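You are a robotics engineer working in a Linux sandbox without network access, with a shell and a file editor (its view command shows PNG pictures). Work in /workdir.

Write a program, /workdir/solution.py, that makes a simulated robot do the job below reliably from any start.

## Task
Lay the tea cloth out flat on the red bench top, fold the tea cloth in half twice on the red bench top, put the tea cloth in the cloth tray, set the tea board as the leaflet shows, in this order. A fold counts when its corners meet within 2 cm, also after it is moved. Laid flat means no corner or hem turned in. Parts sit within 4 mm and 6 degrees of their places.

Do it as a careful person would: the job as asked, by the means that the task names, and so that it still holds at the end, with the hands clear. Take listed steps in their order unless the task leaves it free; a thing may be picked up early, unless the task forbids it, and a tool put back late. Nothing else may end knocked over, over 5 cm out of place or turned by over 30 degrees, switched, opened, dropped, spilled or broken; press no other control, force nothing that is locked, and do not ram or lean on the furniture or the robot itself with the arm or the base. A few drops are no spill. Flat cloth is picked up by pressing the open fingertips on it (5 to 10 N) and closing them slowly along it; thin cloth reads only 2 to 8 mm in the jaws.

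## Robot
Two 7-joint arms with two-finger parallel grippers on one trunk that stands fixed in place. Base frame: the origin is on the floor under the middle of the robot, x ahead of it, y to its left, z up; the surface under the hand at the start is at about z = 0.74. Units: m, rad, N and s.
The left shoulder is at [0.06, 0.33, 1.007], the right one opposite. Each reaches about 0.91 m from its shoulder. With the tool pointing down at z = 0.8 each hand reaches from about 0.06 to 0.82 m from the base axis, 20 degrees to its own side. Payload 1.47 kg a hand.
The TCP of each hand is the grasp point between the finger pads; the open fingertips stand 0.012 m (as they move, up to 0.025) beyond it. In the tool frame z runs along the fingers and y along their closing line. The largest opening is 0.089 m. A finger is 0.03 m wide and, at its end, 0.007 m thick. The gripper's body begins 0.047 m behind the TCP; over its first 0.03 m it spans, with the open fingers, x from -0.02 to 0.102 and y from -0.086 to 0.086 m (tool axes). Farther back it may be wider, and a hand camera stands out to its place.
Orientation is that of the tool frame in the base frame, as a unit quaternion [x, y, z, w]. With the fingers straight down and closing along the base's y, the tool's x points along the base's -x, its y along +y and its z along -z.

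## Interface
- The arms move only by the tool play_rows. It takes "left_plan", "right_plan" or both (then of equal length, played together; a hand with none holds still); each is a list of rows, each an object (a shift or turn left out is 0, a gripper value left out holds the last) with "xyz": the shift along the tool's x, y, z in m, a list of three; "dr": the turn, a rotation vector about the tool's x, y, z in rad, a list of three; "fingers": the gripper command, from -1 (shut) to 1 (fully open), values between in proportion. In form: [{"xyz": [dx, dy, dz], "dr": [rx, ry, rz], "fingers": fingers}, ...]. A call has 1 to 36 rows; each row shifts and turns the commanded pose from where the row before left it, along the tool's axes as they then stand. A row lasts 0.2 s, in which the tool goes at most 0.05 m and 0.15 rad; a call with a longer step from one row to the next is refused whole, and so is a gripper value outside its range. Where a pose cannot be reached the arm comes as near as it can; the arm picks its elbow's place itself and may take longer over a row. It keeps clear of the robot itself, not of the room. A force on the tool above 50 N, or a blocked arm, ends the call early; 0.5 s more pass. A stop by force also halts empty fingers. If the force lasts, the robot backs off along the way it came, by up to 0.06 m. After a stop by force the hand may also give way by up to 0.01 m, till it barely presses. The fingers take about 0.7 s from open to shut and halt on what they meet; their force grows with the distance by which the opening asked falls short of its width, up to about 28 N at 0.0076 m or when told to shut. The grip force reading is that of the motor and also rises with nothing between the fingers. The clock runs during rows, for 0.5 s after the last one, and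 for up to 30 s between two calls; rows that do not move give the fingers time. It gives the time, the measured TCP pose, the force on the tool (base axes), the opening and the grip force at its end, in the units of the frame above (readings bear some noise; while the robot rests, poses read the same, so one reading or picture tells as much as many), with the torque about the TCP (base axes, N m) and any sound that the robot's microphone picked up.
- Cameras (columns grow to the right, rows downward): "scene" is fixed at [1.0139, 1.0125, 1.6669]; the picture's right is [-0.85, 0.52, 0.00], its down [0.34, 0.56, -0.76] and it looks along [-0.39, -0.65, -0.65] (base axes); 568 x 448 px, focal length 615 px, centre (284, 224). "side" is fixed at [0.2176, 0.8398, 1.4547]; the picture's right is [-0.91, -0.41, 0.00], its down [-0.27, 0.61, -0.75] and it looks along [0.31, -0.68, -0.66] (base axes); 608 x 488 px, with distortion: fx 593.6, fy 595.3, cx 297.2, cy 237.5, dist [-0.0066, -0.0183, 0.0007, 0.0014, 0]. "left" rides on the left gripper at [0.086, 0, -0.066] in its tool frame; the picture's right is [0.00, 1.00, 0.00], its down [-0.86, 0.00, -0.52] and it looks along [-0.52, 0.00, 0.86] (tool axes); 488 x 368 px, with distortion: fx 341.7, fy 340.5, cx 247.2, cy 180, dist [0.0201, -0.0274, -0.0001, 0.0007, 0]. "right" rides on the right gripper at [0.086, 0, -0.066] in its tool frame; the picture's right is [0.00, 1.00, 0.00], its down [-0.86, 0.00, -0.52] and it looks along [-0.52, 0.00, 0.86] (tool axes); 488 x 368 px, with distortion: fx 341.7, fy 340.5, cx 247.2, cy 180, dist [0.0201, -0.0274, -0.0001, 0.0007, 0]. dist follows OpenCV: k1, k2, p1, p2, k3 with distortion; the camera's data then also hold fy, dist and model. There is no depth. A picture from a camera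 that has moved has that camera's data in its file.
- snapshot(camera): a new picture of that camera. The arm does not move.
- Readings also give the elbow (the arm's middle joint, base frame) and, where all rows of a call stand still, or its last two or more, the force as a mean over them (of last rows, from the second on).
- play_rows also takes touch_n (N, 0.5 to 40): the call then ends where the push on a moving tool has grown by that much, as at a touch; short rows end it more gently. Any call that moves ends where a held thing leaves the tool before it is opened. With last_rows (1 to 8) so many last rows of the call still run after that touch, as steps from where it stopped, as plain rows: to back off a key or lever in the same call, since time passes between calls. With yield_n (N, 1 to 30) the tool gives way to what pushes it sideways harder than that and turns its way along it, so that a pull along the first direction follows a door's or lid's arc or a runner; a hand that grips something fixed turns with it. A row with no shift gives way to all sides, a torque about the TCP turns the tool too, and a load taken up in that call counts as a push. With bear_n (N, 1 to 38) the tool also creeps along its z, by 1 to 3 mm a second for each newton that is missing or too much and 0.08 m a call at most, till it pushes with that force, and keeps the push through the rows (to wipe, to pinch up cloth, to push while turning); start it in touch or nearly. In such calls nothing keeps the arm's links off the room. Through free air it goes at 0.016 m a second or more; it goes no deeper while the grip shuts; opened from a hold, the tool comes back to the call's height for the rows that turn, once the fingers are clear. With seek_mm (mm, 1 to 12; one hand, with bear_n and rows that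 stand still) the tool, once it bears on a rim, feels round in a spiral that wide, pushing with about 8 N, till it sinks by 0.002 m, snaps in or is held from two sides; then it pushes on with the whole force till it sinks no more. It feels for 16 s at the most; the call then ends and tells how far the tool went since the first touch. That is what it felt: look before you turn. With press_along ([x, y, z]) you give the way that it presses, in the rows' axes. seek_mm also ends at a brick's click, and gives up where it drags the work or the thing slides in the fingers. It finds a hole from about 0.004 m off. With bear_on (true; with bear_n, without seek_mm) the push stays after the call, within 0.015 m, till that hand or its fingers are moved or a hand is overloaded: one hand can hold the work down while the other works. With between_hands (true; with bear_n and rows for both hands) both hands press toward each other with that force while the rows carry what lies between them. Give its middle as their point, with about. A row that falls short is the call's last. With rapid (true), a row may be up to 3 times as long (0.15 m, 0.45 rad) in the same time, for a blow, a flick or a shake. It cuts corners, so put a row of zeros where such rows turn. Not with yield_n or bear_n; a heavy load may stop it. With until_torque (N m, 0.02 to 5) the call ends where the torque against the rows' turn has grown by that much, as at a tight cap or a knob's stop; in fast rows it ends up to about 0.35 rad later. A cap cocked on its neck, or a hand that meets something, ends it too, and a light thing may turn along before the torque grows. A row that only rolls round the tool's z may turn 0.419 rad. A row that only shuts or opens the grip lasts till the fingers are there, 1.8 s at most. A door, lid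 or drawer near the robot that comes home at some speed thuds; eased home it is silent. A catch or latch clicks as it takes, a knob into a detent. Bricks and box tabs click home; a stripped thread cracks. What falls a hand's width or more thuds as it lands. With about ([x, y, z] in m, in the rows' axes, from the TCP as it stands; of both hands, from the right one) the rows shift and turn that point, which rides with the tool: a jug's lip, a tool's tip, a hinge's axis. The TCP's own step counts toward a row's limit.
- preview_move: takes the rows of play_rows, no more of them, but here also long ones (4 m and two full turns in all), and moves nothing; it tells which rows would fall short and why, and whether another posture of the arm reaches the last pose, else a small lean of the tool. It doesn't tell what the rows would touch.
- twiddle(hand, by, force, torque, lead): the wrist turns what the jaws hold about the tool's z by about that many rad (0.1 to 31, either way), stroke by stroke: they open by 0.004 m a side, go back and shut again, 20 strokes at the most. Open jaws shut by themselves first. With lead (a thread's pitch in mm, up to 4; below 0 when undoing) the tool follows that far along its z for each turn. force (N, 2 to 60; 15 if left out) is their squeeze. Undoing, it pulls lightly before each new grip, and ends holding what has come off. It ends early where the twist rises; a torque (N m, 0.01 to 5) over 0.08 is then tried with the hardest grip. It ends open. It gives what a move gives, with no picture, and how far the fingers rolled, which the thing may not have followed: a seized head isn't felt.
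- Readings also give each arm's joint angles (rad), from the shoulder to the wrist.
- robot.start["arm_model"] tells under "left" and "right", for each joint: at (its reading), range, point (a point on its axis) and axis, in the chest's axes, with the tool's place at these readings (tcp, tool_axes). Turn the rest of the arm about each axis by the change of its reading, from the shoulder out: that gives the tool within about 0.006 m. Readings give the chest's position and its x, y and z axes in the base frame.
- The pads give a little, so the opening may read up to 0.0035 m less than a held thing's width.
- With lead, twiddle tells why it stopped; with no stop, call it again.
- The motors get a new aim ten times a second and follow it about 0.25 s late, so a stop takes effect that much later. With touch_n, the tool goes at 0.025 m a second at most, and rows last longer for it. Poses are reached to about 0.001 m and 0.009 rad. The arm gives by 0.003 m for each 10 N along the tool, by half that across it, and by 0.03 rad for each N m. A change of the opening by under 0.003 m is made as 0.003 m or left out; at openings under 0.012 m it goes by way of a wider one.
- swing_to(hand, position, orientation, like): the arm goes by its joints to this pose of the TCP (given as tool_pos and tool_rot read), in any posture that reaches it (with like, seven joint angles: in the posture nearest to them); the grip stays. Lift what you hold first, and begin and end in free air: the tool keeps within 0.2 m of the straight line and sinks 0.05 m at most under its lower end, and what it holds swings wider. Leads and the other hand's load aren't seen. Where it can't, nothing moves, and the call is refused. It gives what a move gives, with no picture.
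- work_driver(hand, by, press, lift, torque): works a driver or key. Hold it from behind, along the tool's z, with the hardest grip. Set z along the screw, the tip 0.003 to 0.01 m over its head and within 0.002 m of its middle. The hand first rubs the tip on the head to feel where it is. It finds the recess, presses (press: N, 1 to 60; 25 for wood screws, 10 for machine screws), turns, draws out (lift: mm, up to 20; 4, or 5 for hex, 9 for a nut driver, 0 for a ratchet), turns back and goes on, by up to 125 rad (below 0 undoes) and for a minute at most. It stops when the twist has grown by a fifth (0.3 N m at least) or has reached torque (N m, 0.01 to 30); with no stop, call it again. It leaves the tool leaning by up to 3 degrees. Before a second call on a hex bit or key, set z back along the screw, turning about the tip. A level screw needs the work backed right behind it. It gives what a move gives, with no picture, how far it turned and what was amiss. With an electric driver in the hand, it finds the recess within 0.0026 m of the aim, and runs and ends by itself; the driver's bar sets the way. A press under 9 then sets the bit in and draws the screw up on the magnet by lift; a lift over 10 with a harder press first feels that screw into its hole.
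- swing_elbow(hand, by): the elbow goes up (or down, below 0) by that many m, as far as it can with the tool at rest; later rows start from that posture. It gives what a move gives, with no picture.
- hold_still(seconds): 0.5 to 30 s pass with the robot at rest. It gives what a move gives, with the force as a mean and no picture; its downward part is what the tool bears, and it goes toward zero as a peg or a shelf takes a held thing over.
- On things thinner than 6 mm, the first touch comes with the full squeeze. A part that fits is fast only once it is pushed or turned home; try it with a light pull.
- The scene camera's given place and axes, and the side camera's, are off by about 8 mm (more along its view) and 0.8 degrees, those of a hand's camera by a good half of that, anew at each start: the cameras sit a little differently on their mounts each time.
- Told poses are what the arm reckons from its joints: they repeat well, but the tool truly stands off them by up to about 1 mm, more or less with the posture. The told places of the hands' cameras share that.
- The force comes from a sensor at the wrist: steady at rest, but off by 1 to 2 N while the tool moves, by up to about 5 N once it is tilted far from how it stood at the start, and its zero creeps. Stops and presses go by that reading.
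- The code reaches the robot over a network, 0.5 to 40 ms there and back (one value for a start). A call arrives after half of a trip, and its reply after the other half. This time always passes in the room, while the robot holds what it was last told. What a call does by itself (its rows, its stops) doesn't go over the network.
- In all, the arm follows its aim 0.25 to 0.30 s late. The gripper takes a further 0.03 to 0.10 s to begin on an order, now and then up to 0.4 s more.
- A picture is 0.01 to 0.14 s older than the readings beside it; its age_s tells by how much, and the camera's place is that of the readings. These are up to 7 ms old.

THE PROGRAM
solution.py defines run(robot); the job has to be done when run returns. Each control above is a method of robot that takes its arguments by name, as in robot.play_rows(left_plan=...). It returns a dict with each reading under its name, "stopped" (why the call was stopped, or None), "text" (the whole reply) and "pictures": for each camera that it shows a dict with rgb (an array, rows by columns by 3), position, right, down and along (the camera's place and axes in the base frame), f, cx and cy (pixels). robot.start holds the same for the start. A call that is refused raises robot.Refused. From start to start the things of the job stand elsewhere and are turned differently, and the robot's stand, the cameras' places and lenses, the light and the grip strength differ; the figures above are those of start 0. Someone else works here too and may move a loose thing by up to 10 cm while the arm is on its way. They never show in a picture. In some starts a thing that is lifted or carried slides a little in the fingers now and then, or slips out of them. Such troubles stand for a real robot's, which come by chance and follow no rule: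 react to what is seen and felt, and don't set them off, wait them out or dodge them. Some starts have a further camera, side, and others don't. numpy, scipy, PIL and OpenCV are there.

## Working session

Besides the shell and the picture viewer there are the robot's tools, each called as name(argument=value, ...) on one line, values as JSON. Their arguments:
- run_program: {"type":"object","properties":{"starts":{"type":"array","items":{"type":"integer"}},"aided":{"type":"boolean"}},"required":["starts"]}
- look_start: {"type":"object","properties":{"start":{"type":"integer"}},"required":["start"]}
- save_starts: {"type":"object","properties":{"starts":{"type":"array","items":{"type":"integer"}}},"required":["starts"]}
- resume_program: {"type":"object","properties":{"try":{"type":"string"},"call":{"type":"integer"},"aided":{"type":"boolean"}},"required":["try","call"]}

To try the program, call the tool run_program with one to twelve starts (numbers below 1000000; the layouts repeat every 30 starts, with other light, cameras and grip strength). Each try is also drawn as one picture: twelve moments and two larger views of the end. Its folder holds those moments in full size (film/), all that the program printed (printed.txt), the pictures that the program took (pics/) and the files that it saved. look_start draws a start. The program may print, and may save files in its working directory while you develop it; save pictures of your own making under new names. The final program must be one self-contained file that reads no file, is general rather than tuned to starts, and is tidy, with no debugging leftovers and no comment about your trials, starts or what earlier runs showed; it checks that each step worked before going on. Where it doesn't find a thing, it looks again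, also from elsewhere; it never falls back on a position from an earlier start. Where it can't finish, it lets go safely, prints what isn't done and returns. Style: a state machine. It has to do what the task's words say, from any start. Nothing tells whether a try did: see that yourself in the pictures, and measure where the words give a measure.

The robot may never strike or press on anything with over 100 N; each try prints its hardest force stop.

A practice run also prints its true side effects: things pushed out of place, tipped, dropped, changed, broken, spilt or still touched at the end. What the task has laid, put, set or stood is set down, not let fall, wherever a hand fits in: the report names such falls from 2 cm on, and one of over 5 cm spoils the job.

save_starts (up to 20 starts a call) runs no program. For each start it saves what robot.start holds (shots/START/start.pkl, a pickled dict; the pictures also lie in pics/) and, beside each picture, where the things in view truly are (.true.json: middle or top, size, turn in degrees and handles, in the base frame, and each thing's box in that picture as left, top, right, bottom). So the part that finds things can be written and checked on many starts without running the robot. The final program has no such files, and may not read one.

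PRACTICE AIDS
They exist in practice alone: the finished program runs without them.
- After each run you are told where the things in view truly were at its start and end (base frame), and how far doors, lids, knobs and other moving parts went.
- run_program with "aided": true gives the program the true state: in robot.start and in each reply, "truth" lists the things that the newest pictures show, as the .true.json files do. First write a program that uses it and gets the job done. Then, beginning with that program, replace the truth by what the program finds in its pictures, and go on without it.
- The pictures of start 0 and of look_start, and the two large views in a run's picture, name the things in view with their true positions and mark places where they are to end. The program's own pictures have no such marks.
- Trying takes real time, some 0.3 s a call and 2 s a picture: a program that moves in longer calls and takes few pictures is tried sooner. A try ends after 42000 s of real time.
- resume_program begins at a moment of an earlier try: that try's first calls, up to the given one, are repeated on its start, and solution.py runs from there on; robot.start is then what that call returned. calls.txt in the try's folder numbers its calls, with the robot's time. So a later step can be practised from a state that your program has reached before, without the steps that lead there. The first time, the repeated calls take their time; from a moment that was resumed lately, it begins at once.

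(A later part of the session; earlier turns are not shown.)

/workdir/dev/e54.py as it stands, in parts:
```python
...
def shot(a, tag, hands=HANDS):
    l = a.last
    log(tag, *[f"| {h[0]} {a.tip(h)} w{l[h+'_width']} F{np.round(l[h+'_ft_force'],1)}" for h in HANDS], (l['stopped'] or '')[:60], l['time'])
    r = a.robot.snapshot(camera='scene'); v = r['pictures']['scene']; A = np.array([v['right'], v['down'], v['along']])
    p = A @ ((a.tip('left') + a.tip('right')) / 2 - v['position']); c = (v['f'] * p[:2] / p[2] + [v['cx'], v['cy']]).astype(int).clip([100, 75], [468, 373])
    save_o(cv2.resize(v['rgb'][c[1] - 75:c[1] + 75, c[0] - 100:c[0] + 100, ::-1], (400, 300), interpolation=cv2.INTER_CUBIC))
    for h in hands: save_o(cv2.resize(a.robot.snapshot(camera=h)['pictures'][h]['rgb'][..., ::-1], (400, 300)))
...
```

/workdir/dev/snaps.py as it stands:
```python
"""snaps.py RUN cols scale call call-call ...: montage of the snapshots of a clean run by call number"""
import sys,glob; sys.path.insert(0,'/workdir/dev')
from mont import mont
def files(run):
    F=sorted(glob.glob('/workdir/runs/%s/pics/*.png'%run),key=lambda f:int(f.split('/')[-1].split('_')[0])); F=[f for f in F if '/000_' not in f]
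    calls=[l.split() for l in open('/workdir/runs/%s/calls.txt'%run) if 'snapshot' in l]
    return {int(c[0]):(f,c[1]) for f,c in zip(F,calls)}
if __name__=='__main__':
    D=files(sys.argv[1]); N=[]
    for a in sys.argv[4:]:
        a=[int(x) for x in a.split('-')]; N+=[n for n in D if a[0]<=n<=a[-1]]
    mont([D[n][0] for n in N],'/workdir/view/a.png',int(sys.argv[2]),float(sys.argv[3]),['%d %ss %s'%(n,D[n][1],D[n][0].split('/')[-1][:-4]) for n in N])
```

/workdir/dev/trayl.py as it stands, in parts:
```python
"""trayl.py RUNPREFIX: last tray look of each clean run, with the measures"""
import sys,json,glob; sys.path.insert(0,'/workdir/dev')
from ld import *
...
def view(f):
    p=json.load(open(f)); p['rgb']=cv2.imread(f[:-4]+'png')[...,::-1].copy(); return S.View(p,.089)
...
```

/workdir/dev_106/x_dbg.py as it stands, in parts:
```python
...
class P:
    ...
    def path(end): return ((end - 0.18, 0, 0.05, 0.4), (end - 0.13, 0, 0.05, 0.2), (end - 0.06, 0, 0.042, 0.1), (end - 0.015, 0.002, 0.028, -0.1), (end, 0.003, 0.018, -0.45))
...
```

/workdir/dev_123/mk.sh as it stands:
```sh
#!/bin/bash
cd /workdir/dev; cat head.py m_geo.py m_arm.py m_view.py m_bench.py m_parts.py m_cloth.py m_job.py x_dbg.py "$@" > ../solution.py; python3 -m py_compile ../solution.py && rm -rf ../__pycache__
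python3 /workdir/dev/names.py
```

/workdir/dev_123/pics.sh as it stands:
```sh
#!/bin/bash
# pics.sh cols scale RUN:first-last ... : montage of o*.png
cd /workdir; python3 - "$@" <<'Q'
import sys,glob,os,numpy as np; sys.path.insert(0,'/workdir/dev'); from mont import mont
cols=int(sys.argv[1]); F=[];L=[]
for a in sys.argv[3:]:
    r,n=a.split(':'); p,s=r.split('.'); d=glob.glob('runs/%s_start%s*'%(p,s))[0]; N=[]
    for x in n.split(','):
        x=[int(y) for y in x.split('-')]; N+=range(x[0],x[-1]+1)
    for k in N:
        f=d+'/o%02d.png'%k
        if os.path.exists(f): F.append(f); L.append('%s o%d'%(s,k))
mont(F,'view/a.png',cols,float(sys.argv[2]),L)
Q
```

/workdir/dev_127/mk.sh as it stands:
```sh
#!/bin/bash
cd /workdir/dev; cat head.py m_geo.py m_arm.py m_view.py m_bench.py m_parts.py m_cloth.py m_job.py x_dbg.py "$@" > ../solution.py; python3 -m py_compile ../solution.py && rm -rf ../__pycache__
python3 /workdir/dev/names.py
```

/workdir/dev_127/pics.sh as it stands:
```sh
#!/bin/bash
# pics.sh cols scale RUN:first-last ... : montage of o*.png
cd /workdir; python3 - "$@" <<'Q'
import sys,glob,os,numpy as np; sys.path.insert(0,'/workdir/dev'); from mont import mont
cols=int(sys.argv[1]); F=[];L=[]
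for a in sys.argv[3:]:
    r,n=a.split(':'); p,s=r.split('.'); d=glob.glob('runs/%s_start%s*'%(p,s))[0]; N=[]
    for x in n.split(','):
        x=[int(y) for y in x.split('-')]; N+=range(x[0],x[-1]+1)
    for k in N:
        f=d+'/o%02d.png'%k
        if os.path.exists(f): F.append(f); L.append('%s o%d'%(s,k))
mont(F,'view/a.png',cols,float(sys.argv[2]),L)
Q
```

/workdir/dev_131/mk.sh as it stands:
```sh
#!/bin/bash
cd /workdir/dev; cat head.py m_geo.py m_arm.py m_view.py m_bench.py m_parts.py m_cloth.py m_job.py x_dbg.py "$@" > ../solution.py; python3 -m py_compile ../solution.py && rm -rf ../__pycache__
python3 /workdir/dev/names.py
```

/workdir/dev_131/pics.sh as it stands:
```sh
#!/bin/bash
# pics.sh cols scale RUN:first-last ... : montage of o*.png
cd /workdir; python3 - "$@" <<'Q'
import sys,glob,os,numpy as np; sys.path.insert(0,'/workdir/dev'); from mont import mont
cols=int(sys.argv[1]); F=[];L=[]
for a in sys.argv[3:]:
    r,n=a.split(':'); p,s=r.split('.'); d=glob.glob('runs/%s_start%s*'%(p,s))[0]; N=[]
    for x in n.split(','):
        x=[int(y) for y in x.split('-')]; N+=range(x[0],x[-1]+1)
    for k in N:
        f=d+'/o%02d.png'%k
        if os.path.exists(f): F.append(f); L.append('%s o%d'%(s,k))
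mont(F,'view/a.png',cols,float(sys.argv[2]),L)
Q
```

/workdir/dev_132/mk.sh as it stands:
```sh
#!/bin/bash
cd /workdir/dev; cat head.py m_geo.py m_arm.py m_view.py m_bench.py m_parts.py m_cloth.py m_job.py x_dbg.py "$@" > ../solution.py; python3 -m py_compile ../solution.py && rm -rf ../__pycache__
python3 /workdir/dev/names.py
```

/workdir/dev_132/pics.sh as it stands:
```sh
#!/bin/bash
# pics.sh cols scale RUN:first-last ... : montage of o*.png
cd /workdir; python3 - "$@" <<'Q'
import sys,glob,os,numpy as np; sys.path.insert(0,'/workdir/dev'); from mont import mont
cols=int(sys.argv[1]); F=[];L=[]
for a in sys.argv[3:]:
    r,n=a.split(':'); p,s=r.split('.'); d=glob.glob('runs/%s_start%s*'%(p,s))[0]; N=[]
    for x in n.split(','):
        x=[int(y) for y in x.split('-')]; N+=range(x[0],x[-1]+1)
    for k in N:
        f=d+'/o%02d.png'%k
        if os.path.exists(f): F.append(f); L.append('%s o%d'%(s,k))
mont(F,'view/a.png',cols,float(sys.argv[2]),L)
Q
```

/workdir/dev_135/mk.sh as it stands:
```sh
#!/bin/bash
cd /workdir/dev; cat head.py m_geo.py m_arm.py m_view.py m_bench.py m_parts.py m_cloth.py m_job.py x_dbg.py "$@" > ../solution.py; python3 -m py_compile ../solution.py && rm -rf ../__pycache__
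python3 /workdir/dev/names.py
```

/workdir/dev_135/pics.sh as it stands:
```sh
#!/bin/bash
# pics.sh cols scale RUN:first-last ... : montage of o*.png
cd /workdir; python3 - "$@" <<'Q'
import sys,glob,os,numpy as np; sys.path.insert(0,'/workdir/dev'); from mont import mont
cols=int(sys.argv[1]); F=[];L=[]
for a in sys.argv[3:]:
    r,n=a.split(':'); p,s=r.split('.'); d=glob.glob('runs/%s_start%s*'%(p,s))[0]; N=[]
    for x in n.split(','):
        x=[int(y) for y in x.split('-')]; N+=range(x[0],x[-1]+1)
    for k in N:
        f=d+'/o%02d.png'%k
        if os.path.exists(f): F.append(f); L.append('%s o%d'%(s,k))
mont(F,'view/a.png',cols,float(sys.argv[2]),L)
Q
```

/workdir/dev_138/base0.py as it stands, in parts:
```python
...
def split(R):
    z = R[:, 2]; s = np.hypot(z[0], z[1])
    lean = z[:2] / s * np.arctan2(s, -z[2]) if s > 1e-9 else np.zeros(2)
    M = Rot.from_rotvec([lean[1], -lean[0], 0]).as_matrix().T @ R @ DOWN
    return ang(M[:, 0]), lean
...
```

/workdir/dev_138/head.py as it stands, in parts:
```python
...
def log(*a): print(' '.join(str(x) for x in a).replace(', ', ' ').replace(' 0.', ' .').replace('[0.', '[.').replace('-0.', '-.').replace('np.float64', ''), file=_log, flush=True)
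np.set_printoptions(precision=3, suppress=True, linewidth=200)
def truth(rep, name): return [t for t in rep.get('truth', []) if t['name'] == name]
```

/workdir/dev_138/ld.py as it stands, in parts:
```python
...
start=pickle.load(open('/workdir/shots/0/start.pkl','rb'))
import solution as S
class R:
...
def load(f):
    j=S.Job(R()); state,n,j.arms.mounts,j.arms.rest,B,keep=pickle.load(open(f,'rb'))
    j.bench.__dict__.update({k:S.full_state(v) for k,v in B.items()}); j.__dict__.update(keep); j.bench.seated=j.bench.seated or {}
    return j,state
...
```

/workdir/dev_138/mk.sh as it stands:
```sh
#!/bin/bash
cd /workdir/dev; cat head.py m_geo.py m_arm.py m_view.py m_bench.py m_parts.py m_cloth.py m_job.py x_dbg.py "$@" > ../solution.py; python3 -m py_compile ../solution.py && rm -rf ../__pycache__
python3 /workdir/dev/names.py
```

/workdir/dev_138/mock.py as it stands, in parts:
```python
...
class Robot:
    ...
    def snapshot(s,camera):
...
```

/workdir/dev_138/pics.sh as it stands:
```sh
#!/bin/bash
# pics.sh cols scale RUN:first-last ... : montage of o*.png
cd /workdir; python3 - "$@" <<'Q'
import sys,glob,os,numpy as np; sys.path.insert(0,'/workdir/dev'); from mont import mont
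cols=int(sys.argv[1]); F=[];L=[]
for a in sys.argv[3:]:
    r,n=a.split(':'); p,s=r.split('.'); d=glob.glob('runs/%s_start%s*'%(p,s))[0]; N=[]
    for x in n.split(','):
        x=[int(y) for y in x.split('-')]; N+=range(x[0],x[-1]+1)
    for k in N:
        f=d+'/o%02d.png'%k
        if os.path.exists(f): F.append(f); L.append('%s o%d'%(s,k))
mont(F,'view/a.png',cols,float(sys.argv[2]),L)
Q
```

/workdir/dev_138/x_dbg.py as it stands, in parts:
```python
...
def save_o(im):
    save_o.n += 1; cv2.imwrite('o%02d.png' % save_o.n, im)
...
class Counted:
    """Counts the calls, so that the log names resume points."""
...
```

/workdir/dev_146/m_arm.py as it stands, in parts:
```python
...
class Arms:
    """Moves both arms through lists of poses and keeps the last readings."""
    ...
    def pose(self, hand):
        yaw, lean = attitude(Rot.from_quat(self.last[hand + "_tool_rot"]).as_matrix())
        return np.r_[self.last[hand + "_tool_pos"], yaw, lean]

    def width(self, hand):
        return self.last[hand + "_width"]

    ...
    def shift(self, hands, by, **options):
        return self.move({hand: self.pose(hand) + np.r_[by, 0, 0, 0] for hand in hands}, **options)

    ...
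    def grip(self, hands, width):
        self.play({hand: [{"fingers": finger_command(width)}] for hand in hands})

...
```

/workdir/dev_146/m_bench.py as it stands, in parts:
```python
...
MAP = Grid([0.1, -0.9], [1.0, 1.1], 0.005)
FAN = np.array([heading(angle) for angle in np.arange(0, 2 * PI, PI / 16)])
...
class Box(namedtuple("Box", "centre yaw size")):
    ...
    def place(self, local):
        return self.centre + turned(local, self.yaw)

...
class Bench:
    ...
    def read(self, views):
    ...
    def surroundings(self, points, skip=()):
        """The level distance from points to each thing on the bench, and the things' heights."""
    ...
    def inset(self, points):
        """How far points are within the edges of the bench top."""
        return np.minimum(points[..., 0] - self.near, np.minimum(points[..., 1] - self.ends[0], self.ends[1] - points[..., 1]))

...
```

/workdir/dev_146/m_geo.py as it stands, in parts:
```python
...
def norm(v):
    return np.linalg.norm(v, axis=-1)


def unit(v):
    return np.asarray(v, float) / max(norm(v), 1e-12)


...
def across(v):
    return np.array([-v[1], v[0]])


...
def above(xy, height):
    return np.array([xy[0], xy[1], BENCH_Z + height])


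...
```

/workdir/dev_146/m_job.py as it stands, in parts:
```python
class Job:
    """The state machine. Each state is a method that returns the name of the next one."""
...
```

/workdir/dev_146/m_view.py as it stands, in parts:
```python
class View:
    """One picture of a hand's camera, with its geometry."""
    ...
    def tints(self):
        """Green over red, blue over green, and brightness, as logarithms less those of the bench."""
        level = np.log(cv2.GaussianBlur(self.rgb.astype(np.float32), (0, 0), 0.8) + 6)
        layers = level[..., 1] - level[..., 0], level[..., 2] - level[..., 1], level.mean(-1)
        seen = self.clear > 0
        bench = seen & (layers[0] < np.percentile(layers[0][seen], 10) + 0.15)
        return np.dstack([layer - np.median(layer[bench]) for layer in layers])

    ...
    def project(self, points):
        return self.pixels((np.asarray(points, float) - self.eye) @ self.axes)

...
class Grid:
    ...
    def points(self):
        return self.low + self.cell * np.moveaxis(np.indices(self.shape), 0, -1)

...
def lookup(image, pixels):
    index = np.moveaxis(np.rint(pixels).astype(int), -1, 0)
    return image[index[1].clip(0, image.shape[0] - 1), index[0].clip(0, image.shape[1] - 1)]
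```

```bash
cd /workdir; sed -n 176,365p dev/m_bench.py
```

```text
        self.surveys = 0

    def survey(self):
        """Looks over the whole bench with both hands' cameras; if parts are missing, once more from other places."""
        arms, views = self.arms, []
        for _ in range(2):
            aside = np.array([(0, 0), (0.05, 0.07), (-0.02, 0.12)][self.surveys % 3])
            self.surveys += 1
            for ys, xs in (((0.32, -0.3), (0.36, 0.53, 0.7)), ((0.64, 0.02), (0.7, 0.53, 0.36))):
                for x in xs:
                    arms.move({hand: view_pose(above(aside + [x, y], 0), 0.5, PI, hand=hand) for hand, y in zip(HANDS, ys)}, width=OPEN)
                    views += [arms.view(hand) for hand in HANDS]
            if self.outline(views)[1][0] < -0.58:
                for x in (0.38, 0.66):
                    arms.move({"right": view_pose(above([x, -0.56], 0), 0.5, PI, hand="right")})
                    views.append(arms.view("right"))
            self.read(views)
            arms.rest["right"] = pose_at("right", [0.49, max(self.ends[0] - 0.04, -0.55), 1.08], PI)
            arms.park(HANDS)
            dbg(log, "survey", len(self.loose), len(self.seated))
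            if len(self.loose) + len(self.seated) >= len(SEATS):
                return

    def outline(self, views):
        """The bench's near edge, and its ends."""
        bare = largest(ndimage.binary_opening(colour_maps(views)[1] > 0.6, iterations=2))
        rows, columns = np.flatnonzero(bare.sum(1) > 60), np.flatnonzero(bare.sum(0) > 25)
        if not len(rows) or not len(columns):
            raise Trouble("the bench is not in view")
        return MAP.low[0] + MAP.cell * rows[0], MAP.low[1] + MAP.cell * columns[[0, -1]]

    def read(self, views):
        cells = MAP.points()
        seen, bare, board, tray = colour_maps(views)
        self.near, self.ends = self.outline(views)
        self.top = (cells[..., 0] >= self.near) & (cells[..., 1] >= self.ends[0]) & (cells[..., 1] <= self.ends[1])
        taken = self.top & (bare < 0.6)
        found = find_box(board * self.top, BOARD_SIZE, 0.25), find_box(tray * self.top, TRAY_SIZE, 0.25) or self.tray
        if None in found:
            raise Trouble("the board or the tray is not in view")
        self.take_board(found[0])
        self.tray = found[1]
        taken &= (self.board.distance(cells) > 0.012) & (self.tray.distance(cells) > 0.012)
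        self.leaflet = find_box(taken * np.where(seen > 0, 1.0, 0.5), LEAFLET_SIZE, 0.35) or Box(np.array([2.0, 0]), 0, LEAFLET_SIZE)
        taken &= self.leaflet.distance(cells) > 0.012
        self.loose = []
        for part in sorted((part for view in views for part in find_parts(view)), key=lambda part: part.doubt):
            if (part.doubt < 7 and self.near - 0.02 < part.at[0] < 0.87
                    and self.leaflet.distance(part.at) > 0 and self.board.distance(part.at) > 0
                    and all(norm(part.at - other.at) > 0.035 for other in self.loose)
                    and sum(other.kind is part.kind for other in self.loose) < part.kind.count):
                self.loose.append(part)
                taken &= norm(cells - part.at) > part.kind.radius + 0.008
        self.clutter = ndimage.binary_opening(taken & (seen > 0), iterations=2)
        self.heap = largest(self.clutter & (cells[..., 0] < 0.86))

    def heap_middle(self):
        """The middle of the largest thing that is none of those known, or None."""
        return MAP.points()[self.heap].mean(0) if self.heap.sum() * MAP.cell ** 2 > 0.004 else None

    def covered(self):
        """The parts on whose rims the heap lies."""
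        cells = MAP.points()[self.heap]
        return [part for part in self.loose if part.shown < 0.82 and (norm(cells - part.at) < part.kind.radius + 0.02).sum() > 10]

    def open_cells(self, grid, parts=True):
        """The cells of the bench top on which nothing known stands."""
        cells = grid.points()
        free = self.inset(cells) > 0.004
        for box in (self.board, self.tray, self.leaflet):
            free &= box.distance(cells) > 0.008
        for part in self.loose if parts else ():
            free &= norm(cells - part.at) > part.kind.radius + 0.012
        return free

    def choose_zone(self):
        """Picks the work place for the cloth, and the place of its first fold."""
        cells, free = MAP.points(), self.open_cells(MAP, False)
        costs = 8 * np.maximum(0.2 - MAP.cell * ndimage.distance_transform_cdt(free, "chessboard"), 0)
        costs += 3 * np.maximum(0.24 - self.leaflet.distance(cells), 0) + norm((cells - [0.48, 0]) * [0.6, 1])
        costs += 3 * np.maximum(cells[..., 1] - 0.08, 0) + 12 * np.maximum(self.ends[0] + 0.275 - cells[..., 1], 0)
        for hand in HANDS:
            costs += 4 * np.maximum(reach(hand, cells + [0.15, SIDE[hand] * 0.06]) - 0.71, 0)
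        for part in self.loose:
            costs += 0.03 * (abs(cells - part.at).max(-1) < 0.25)
        self.zone = cells[np.unravel_index(np.argmin(costs), costs.shape)]
        ahead = ~free & (abs(cells[..., 1] - self.zone[1]) < 0.16) & (cells[..., 0] > self.zone[0])
        self.far = cells[ahead][:, 0].min(initial=1.0)
        self.fold = np.array([max(self.near + 0.16, min(self.far - 0.2, 0.47)), self.zone[1]])
        self.track = self.tow_track(self.fold + [-0.129, 0.074], 0, 1)

    def off_zone(self, points):
        """How far points are from where the cloth and the hands need room till it is folded."""
        heap = self.zone if self.heap_middle() is None else self.heap_middle()
        boxes = (Box(self.zone - [0.05, 0], 0, np.array([0.59, 0.53])), Box(self.fold - [0.035, 0.25], 0, np.array([0.24, 0.2])),
                 Box((heap + self.zone) / 2, angle_of(heap - self.zone), np.array([norm(heap - self.zone), 0.28])))
        return np.min([box.distance(points) for box in boxes], axis=0)

    def hindrance(self, points, folded, margin=0.0):
        """How much parts at these points are in the way: greatly if of the next step, a little if of another one."""
        now, later = (self.off_zone(points), self.off_track(points))[::-1 if folded else 1]
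        return np.where(now < margin, 2 + 30 * (margin - now), later < margin)

    def off_track(self, points):
        """How far parts at these points are from the way of the folded cloth to the tray."""
        places, yaws = self.track
        middles = np.vstack([places + far * np.c_[np.cos(yaws), np.sin(yaws)] for far in (0.04, 0.11)])
        return spatial.KDTree(middles[self.tray.distance(middles) > -0.02]).query(points)[0] - 0.135

    def tow_track(self, tail, yaw, heed):
        """A smooth way along which the folded cloth can be drawn into the tray: places of its trailing edge, and headings.
        The more heed it takes of the parts, the further it goes round them."""
        share = np.linspace(0, 1, 36)[:, None]
        weights = np.hstack([(1 - share) ** 3, 3 * share * (1 - share) ** 2, 3 * share ** 2 * (1 - share), share ** 3])
        outline = np.array([(x, y) for x in (0, 0.05, 0.1, 0.15) for y in (-0.075, 0, 0.075)])
        options = []
        for side, askew, first, last in product(range(4), (-0.12, 0, 0.12), *[(0.04, 0.07, 0.1, 0.14, 0.2, 0.28, 0.38)] * 2):
            inward = heading(self.tray.yaw + side * PI / 2 + askew)
            end = self.tray.centre - (0.063 - 0.05 * abs(askew)) * inward
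            places = weights @ np.array([tail, tail + first * heading(yaw), end - last * inward, end])
            steps = places[2:] - places[:-2]
            yaws = np.unwrap(np.r_[yaw, np.arctan2(steps[:, 1], steps[:, 0]), angle_of(inward)])
            ways = np.c_[np.cos(yaws), np.sin(yaws)]
            cloth = places[:, None] + outline[:, :1] * ways[:, None] + outline[:, 1:] * ways[:, None, ::-1] * [-1, 1]
            lengths, bends = norm(np.diff(places, axis=0)), abs(np.diff(yaws))
            options.append((lengths.sum() + 0.1 * bends.sum() + 2 * np.maximum(bends - lengths / 0.11, 0).sum() + 1.5 * abs(askew)
                            + 0.5 * (yaws[np.argmax(self.tray.distance(cloth).min(1) < 0)] - yaws[-1] + askew) ** 2
                            + 30 * max(0.012 - self.board.distance(cloth).min(), 0) + 80 * max(0.03 - self.leaflet.distance(cloth).min(), 0)
                            + 30 * max(-self.inset(cloth).min() - 0.01, 0) + heed * sum(max(0.055 - norm(cloth - part.at).min(), 0) for part in self.loose)
                            + 8 * max(abs(reach("left", places + 0.11 * ways) - 0.5).max() - 0.22, 0), places, yaws))
        return min(options, key=lambda option: option[0])[1:]

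    def find_tray(self):
        self.arms.move({"left": view_pose(above(self.tray.centre - [0.03, 0], 0), 0.45, PI, hand="left")}, width=OPEN)
        tray = find_box(colour_maps([self.arms.view("left")])[3] * self.top, TRAY_SIZE, 0.25)
        if tray is None:
            raise Trouble("the tray is not where it was")
        self.tray = tray

    def surroundings(self, points, skip=()):
        """The level distance from points to each thing on the bench, and the things' heights."""
        parts = [part for part in self.loose + list(self.seated.values()) if part not in skip]
        discs = [[*part.at, part.kind.radius, part.base + part.kind.rim + 0.008 * (part.kind is LID)] for part in parts]
        discs += [[*part.at, LID.width / 2, part.base + LID.height] for part in parts if part.kind is LID]
        discs += [[*cell, 0.014, 0.06 if cell[0] < 0.85 else 0.15] for cell in MAP.points()[::4, ::4][self.clutter[::4, ::4]]]
        discs = np.array(discs + [[2, 0, 0, 0]])
        points = np.asarray(points)[..., :2]
        boxes = [(self.board, BOARD_TOP), (self.tray, TRAY_TOP)] + [
            (self.leaflet._replace(size=LEAFLET_SIZE * [1, 1 - low]), LEAFLET_TOP * (low + 0.25)) for low in (0, 0.25, 0.5, 0.75)]
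        distances = np.concatenate([norm(points[..., None, :] - discs[:, :2]) - discs[:, 2],
                                    np.stack([box.distance(points) for box, _ in boxes], -1)], -1)
        return distances, np.r_[discs[:, 3], [height for _, height in boxes]]

    def gaps(self, poses, width, skip=()):
        """The room that a hand has at each pose."""
        shape = hand_shape(width)
        centres = placed(poses, shape)
        distances, heights = self.surroundings(centres, skip)
        return (np.hypot(np.maximum(distances, 0), np.maximum(centres[..., 2:] - BENCH_Z - heights, 0)).min(-1) - shape[:, 3]).min(-1)

    def inset(self, points):
        """How far points are within the edges of the bench top."""
        return np.minimum(points[..., 0] - self.near, np.minimum(points[..., 1] - self.ends[0], self.ends[1] - points[..., 1]))

    def take_board(self, box):
        """Keeps a newly seen place of the board, the same way round as before."""
        flip = self.board is not None and np.cos(box.yaw - self.board.yaw) < 0
        self.board = box._replace(yaw=wrap(box.yaw + PI * flip))
        for seat, part in self.seated.items():
            part.at = self.place_of(seat)

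    def place_of(self, seat):
        return self.board.place(RECESSES[seat.recess, :2])

    def board_pose(self, height, turn=0.0, tilt=0.28):
        """A pose with the left camera over the board, so that it sees none of its sides."""
        yaw = easy_yaw("left", self.board.centre) + turn
        pose = np.r_[0, 0, 0, yaw, -tilt * heading(yaw)]
        pose[:3] = above(self.board.centre - 0.05 * heading(yaw), BOARD_TOP + height) - rotation(pose) @ CAMERA_AT
        return pose

    def calibrate(self):
        """Finds how the left camera sits on its mount, and which way round the board lies."""
        arms, views = self.arms, []
        for height, turn, tilt in ((0.4, 0, 0.3), (0.4, 1.5, 0.4), (0.22, 1.5, 0.2), (0.22, 0, 0.2), (0.22, -1.5, 0.2), (0.4, -1.5, 0.4)):
            arms.move({"left": self.board_pose(height, turn, tilt)}, width=OPEN)
            views.append(arms.view("left"))
        arms.park(["left"])
        board, arms.mounts["left"] = fit_board(views, self.board, np.zeros(6), True)
        self.board = max((board, board._replace(yaw=wrap(board.yaw + PI))), key=lambda box: recess_darkness(views[0], box).sum())
```

```bash
cd /workdir; cat > dev/e57.py <<'E'
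def run(robot):
    a = Arms(Counted(robot))
    def show(tag):
        v = a.view('left'); save_o(v.rgb[..., ::-1]); T = a.shot.get('truth', [])
        a.shot = a.robot.snapshot(camera='scene'); save_o(a.shot['pictures']['scene']['rgb'][..., ::-1]); T = T + a.shot.get('truth', [])
        log(tag, a.last['time'], a.pose('left'), a.width('left'), a.last['left_ft_force'], a.last['stopped'])
        for name in ('leaf caddy', 'tea board', 'cloth tray'):
            log('    ', name, [(t['centre'], t.get('tilt'), t.get('foot_top_z')) for t in T if t['name'] == name][:1])
    try:
        log(robot.start['text'][:300])
        show('resumed')
        a.grip(['left'], 0.053); show('opened')
        a.shift(['left'], [0, 0, 0.05], step=0.025, rapid=False); show('lifted')
    except Exception:
        import traceback; log(traceback.format_exc()[-900:])
E
dev/mk.sh e57.py
```

```text
undefined {'RESUMED_STOP', 'CAP', 'RESUME'}
```

resume_program(try="146_start654", call=573, aided=true)

```text
start 654: the program ran to its end; ended at 1155 s after 11 calls; force stops 0; side effects: none; picture: runs/147_start654/film.png
truly, at the start (base frame, m): tea cloth middle [0.564, 0.074, 0.756], its own corners [[0.572, 0.166, 0.745], [0.509, 0.107, 0.742], [0.489, 0.039, 0.751], [0.618, 0.04, 0.741]], 25% lying open; red bench top top [0.675, 0.08, 0.74], turned -90.0 degrees; tray top [0.604, 0.427, 0.745], turned -98.0 degrees; tea board middle [0.38, 0.402, 0.751], turned -89.0 degrees; brewing pot middle [0.358, -0.353, 0.771], turned -105.0 degrees; leaf caddy middle [0.76, -0.22, 0.772], turned 23.0 degrees; tasting cup middle [0.332, 0.196, 0.759], turned 97.0 degrees; tasting cup middle [0.605, -0.215, 0.759], turned 14.0 degrees; tasting cup middle [0.357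, 0.045, 0.759], turned -95.0 degrees; tasting cup middle [0.635, -0.443, 0.759], turned -17.0 degrees; tea strainer middle [0.478, -0.196, 0.762], turned -110.0 degrees; pot lid middle [0.369, -0.26, 0.755], turned 165.0 degrees
truly, at the end (base frame, m): tea cloth middle [0.603, 0.423, 0.749], its own corners [[0.528, 0.365, 0.762], [0.523, 0.367, 0.746], [0.519, 0.368, 0.748], [0.524, 0.371, 0.762]], 27% lying open; red bench top top [0.675, 0.08, 0.74], turned -90.0 degrees; tray top [0.606, 0.433, 0.745], turned -98.0 degrees; tea board middle [0.379, 0.395, 0.751], turned -91.0 degrees; brewing pot middle [0.417, 0.442, 0.783], turned -2.0 degrees; leaf caddy middle [0.463, 0.345, 0.78], turned 84.0 degrees; tasting cup middle [0.34, 0.6, 0.759], turned 162.0 degrees; tasting cup middle [0.605, -0.215, 0.759], turned 14.0 degrees; tasting cup middle [0.44, 0.621, 0.759], turned -11.0 degrees; tasting cup middle [0.635, -0.443, 0.759], turned -17.0 degrees; tea strainer middle [0.417, 0.44, 0.8], turned -35.0 degrees; pot lid middle [0.417, 0.441, 0.825], turned -112.0 degrees; cloth tray middle [0.606, 0.433, 0.749], turned -98.0 degrees
```

```bash
cd /workdir; cat runs/147_start654/log.txt; dev/pics.sh 2 1.2 147.654:1-6
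```

```text
clock 14:22:29
time: 1149.7
left_tool_pos: [.4155 .3441 .8134]
left_tool_rot: [1.0 .018 -.001 -.002]
left_ft_force: [-.4 -.2 -.7]
left_torque: [.03 -.02 .0]
left_width: .0432
left_grasp_force: 27.5
left_joint angles: [-.096 -.087 .059 2.646 .002 .585 -.002]
left_elbow: [.0869 .
resumed 1150.7 [ .416  .344  .814 -3.106 -.     .004] .0432 [-.4 -.2 -.7] None
     leaf caddy [([.454 .346 .786] 68 [.75 .822])]
     tea board [([.379 .395 .751] 0 [.74 .762])]
     cloth tray [([.605 .433 .749] 0 [.74 .758])]
opened 1152.8 [ .415  .344  .814 -3.106 -.     .004] .0533 [-.3 -.2 .1] None
     leaf caddy [([.463 .345 .78] 58 [.741 .819])]
     tea board [([.379 .395 .751] 0 [.74 .762])]
     cloth tray [([.606 .433 .749] 0 [.74 .758])]
lifted 1155.0 [ .415  .344  .864 -3.106 -.     .004] .0533 [-.3 -.2 -.1] None
     leaf caddy [([.463 .345 .78] 58 [.741 .819])]
     tea board [([.379 .395 .751] 0 [.74 .762])]
     cloth tray [([.606 .433 .749] 0 [.74 .758])]
```

View /workdir/view/a.png

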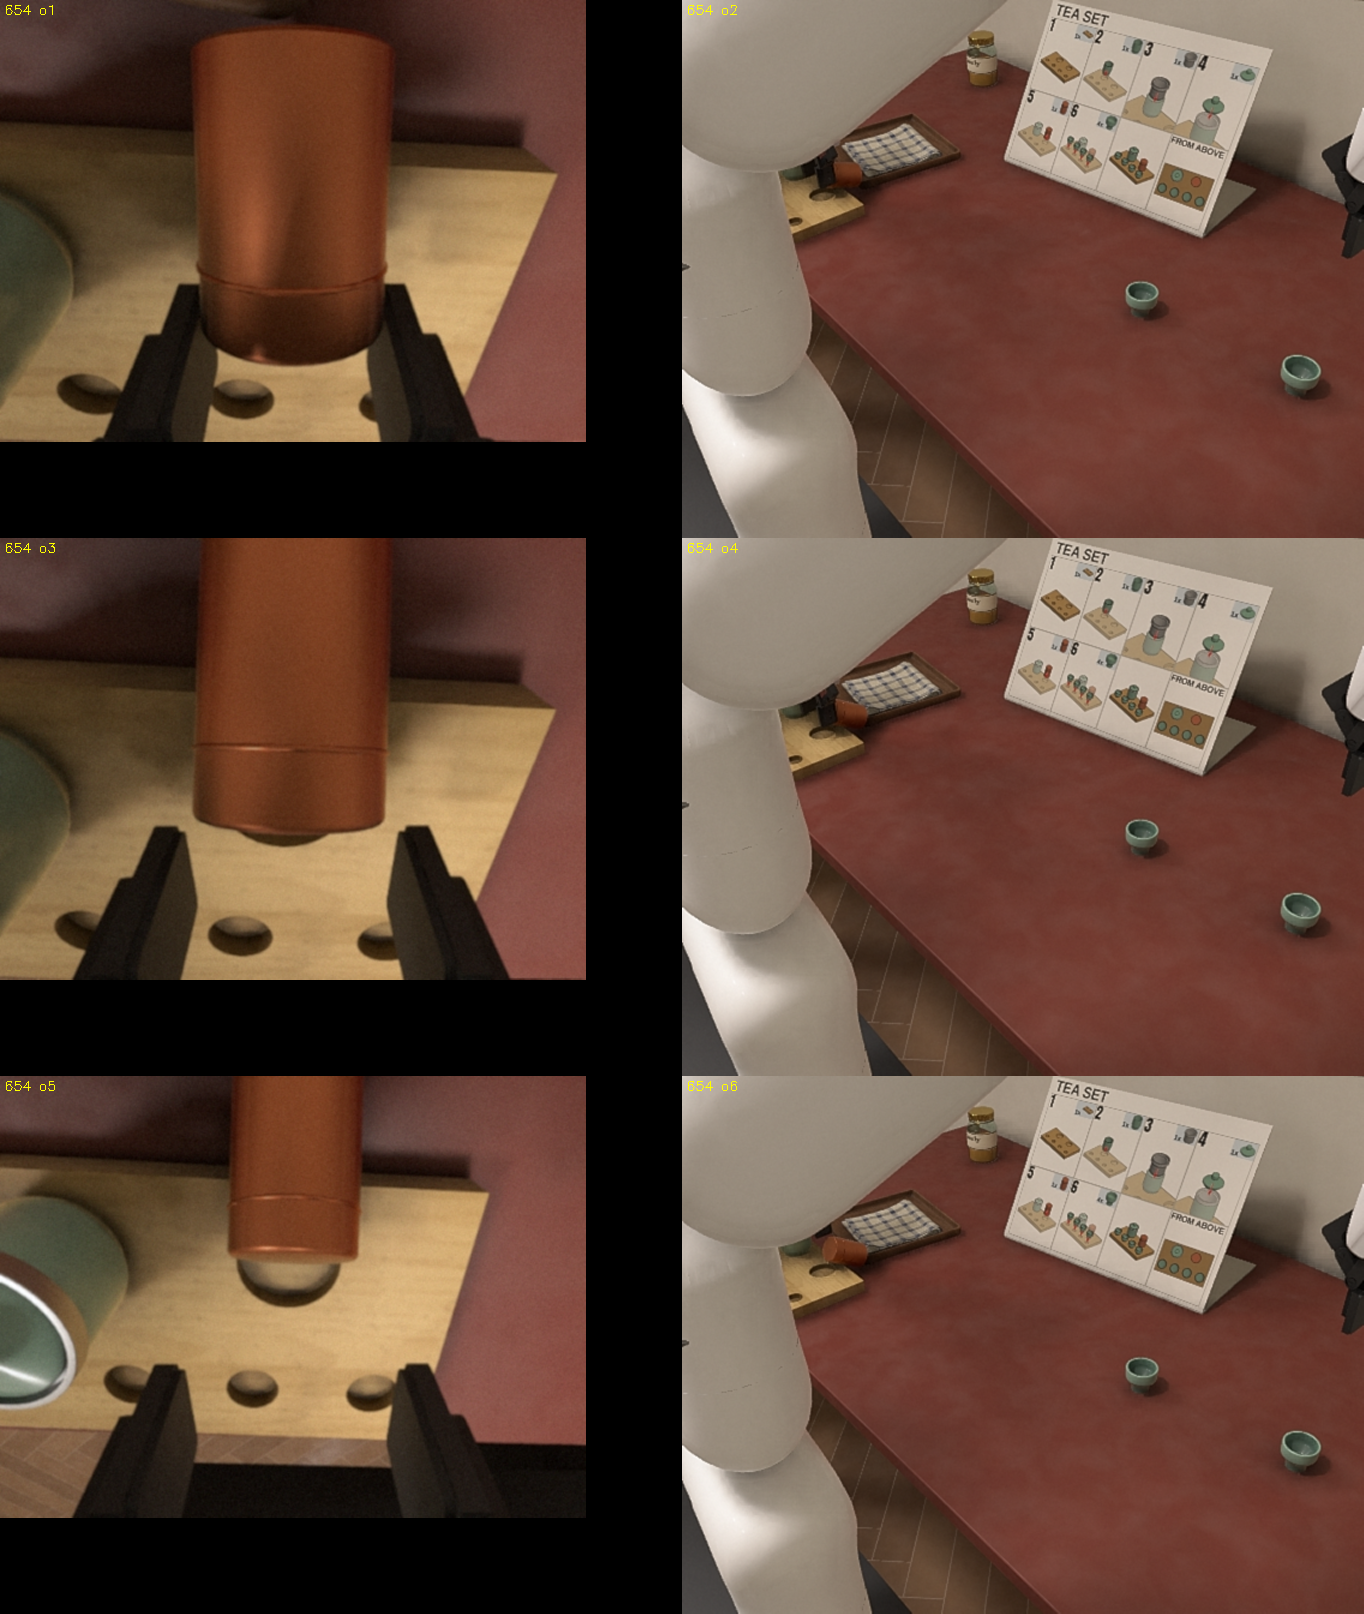

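```bash
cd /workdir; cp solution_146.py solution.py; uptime
```

```text
 19:52:50 up 22:43,  0 users,  load average: 0.07, 0.06, 0.01
```

save_starts(starts=[0])

```text
shots/0: start.pkl, pics/000_scene.true.json, pics/000_right.true.json, pics/000_left.true.json, pics/000_side.true.json
```

```bash
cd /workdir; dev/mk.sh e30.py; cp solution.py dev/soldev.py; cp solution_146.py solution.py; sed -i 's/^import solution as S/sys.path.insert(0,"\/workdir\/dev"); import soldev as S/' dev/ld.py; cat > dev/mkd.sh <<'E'
#!/bin/bash
# dev build for the offline tools only
cd /workdir/dev; cat head.py m_geo.py m_arm.py m_view.py m_bench.py m_parts.py m_cloth.py m_job.py x_dbg.py e30.py > soldev.py
E
chmod +x dev/mkd.sh
cat > dev/tint.py <<'E'
import sys,json,glob; sys.path.insert(0,'/workdir/dev')
from trayl import *
import matplotlib; matplotlib.use('Agg'); import matplotlib.pyplot as plt
fig,ax=plt.subplots(3,4,figsize=(16,11))
for a,s in zip(ax.ravel(),range(644,656)):
    D=files('146_start%d'%s); V=[view(D[n][0][:-3]+'json') for n in sorted(D)[:12]]
    j=S.Job(R()); b=j.bench; b.read(V)
    for v in V:
        T=v.tints()
        def samp(P,c,k=1):
            px=v.project(P).reshape(-1,2); ok=(px>3).all(1)&(px<[484,364]).all(1); px=px[ok]
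            if not len(px): return
            px=px[S.lookup(v.clear,px)>0]; t=S.lookup(T,px); a.plot(t[:,0],t[:,1],'.',ms=1,color=c)
        for p in b.loose:
            r={'caddy':.018,'cup':.016,'pot':.024,'strainer':.019,'lid':0}[p.kind.name]
            if not r: continue
            P=np.array([S.above(p.at+r*f,z) for f in S.FAN[::2] for z in np.linspace(.02 if p.kind.name=='cup' else .006,p.kind.rim-.004,5)])
            samp(P,{'caddy':'orange','cup':'g','pot':'lime','strainer':'b'}[p.kind.name])
        g=np.random.rand(150,2)-.5
        samp(np.c_[b.tray.place(g*.2),np.full(150,.75)],'brown'); samp(np.c_[b.board.place(g*[.24,.14]),np.full(150,.762)],'y')
        C=S.MAP.points()[b.top&(b.surroundings(S.MAP.points())[0].min(-1)>.05)&(S.MAP.points()[...,0]<.8)&(b.inset(S.MAP.points())>.02)][::40]; samp(np.c_[C,np.full(len(C),.74)],'r')
    a.set_xlim(-.4,.9); a.set_ylim(-.7,.3); a.set_title(s); a.grid()
plt.tight_layout(); plt.savefig('/workdir/view/a.png',dpi=90)
E
python3 -c "import matplotlib" && python3 dev/tint.py
```

```text
Traceback (most recent call last):
  File "<string>", line 1, in <module>
    import matplotlib
ModuleNotFoundError: No module named 'matplotlib'
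```

```bash
cd /workdir; cat > dev/tint.py <<'E'
import sys,json,glob; sys.path.insert(0,'/workdir/dev')
from trayl import *
ims=[]
for s in range(644,656):
    im=np.zeros((300,390,3),np.uint8); ims.append(im)
    pix=lambda g,b: (np.clip((.3-b)*300,0,299).astype(int),np.clip((g+.4)*300,0,389).astype(int))
    for x in np.arange(-.4,.9,.2): im[:,pix(x,0)[1]]=60+60*(abs(x)<.01)
    for y in np.arange(-.6,.3,.2): im[pix(0,y)[0]]=60+60*(abs(y)<.01)
    D=files('146_start%d'%s); V=[view(D[n][0][:-3]+'json') for n in sorted(D)[:12]]
    j=S.Job(R()); b=j.bench; b.read(V); Q=[]
    C=S.MAP.points()[::6,::6].reshape(-1,2); C=C[(b.surroundings(C)[0].min(-1)>.05)&(C[:,0]<.8)&(b.inset(C)>.02)]
    for v in V:
        T=v.tints()
        def samp(P,c,k=1):
            px=v.project(P).reshape(-1,2); ok=(px>3).all(1)&(px<[484,364]).all(1); px=px[ok]
            if not len(px): return
            px=px[S.lookup(v.clear,px)>0]; t=S.lookup(T,px); Q.append((k,t,c))
        for p in b.loose:
            r={'caddy':.016,'cup':.015,'pot':.022,'strainer':.017,'lid':0}[p.kind.name]
            if not r: continue
            P=np.array([S.above(p.at+r*f,z) for f in S.FAN[::2] for z in np.linspace(.02 if p.kind.name=='cup' else .008,p.kind.rim-.006,5)])
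            samp(P,{'caddy':(0,160,255),'cup':(0,150,0),'pot':(0,255,0),'strainer':(255,100,0)}[p.kind.name],2)
        g=np.random.rand(150,2)-.5
        samp(np.c_[b.tray.place(g*.2),np.full(150,.75)],(255,255,255)); samp(np.c_[b.board.place(g*[.24,.14]),np.full(150,.762)],(0,255,255)); samp(np.c_[C,np.full(len(C),.74)],(0,0,255))
    for k,t,c in sorted(Q,key=lambda q:q[0]): im[pix(t[:,0],t[:,1])]=c
    cv2.putText(im,str(s),(2,12),0,.42,(0,255,255),1)
cv2.imwrite('/workdir/view/a.png',np.vstack([np.hstack(ims[i:i+4]) for i in range(0,12,4)]))
E
python3 dev/tint.py
```

```text
clock 19:55:03
```

View /workdir/view/a.png

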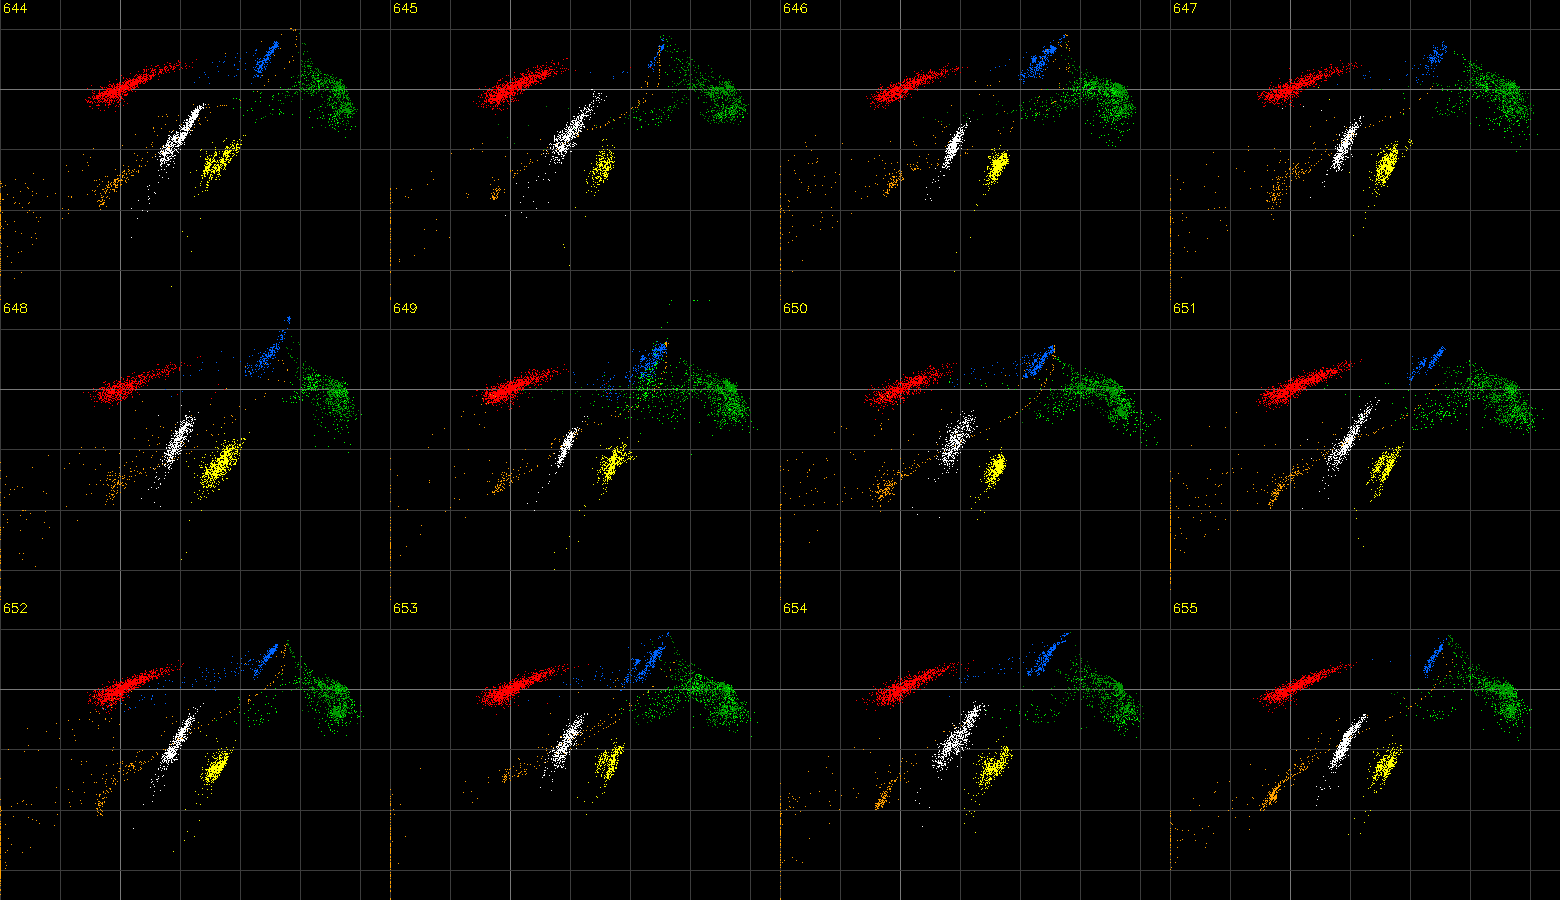

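```bash
cd /workdir; cat > dev/prof.py <<'E'
import sys,json,glob; sys.path.insert(0,'/workdir/dev')
from ld import *
best={}
for f in glob.glob('/workdir/shots/*/pics/000_*.true.json'):
    T=json.load(open(f)); T=T if isinstance(T,list) else T.get('things',T)
    st=pickle.load(open(f.split('/pics')[0]+'/start.pkl','rb')); cam=f.split('000_')[1].split('.')[0]
    if cam not in ('left','right'): continue
    v=S.View(st['pictures'][cam],.089)
    for t in T:
        if t['name'] in S.NAME:
            d=np.array(t['centre'])-v.eye; px=v.project(t['centre'])
            if (px>30).all() and (px<[458,300]).all(): best.setdefault(t['name'],[]).append((-S.norm(d[:2])/S.norm(d)**2,t,v))
ims=[]
for n,L in best.items():
    L.sort(key=lambda o:o[0]); row=[]
    for _,t,v in L[:3]:
        c=np.array(t['centre']); s=np.r_[S.across(S.unit((c-v.eye)[:2])),0]
        a,z=np.meshgrid(np.linspace(.04,-.04,240),np.linspace(.09,-.03,360)); P=np.r_[c[:2],.74]+a[...,None]*s+z[...,None]*[0,0,1]
        im=cv2.remap(v.rgb,v.project(P).astype(np.float32),None,cv2.INTER_CUBIC)[...,::-1].copy(); im[::30,::30]=255; im[1::30,::30]=255; row.append(im)
    ims.append(np.vstack(row)); print(t)
cv2.imwrite('/workdir/view/a.png',np.hstack(ims))
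E
python3 dev/prof.py
```

```text
clock 19:57:46
{'name': 'brewing pot', 'centre': [0.589, 0.198, 0.771], 'size': [0.058, 0.057, 0.062], 'yaw': 131.0, 'tilt': 0, 'foot_top_z': [0.74, 0.802], 'box': [372, 168, 445, 240]}
{'name': 'leaf caddy', 'centre': [0.696, -0.099, 0.772], 'size': [0.044, 0.044, 0.064], 'yaw': -10.0, 'tilt': 0, 'foot_top_z': [0.74, 0.804], 'box': [132, 235, 177, 294]}
{'name': 'tasting cup', 'centre': [0.628, -0.046, 0.759], 'size': [0.044, 0.042, 0.038], 'yaw': -149.0, 'tilt': 0, 'foot_top_z': [0.74, 0.778], 'box': [153, 180, 199, 227]}
{'name': 'tea strainer', 'centre': [0.537, -0.232, 0.762], 'size': [0.058, 0.057, 0.045], 'yaw': -131.0, 'tilt': 0, 'foot_top_z': [0.74, 0.785], 'box': [4, 123, 76, 185]}
{'name': 'pot lid', 'centre': [0.66, -0.287, 0.755], 'size': [0.051, 0.051, 0.03], 'yaw': 129.0, 'tilt': 0, 'foot_top_z': [0.74, 0.77], 'box': [222, 169, 267, 208]}
```

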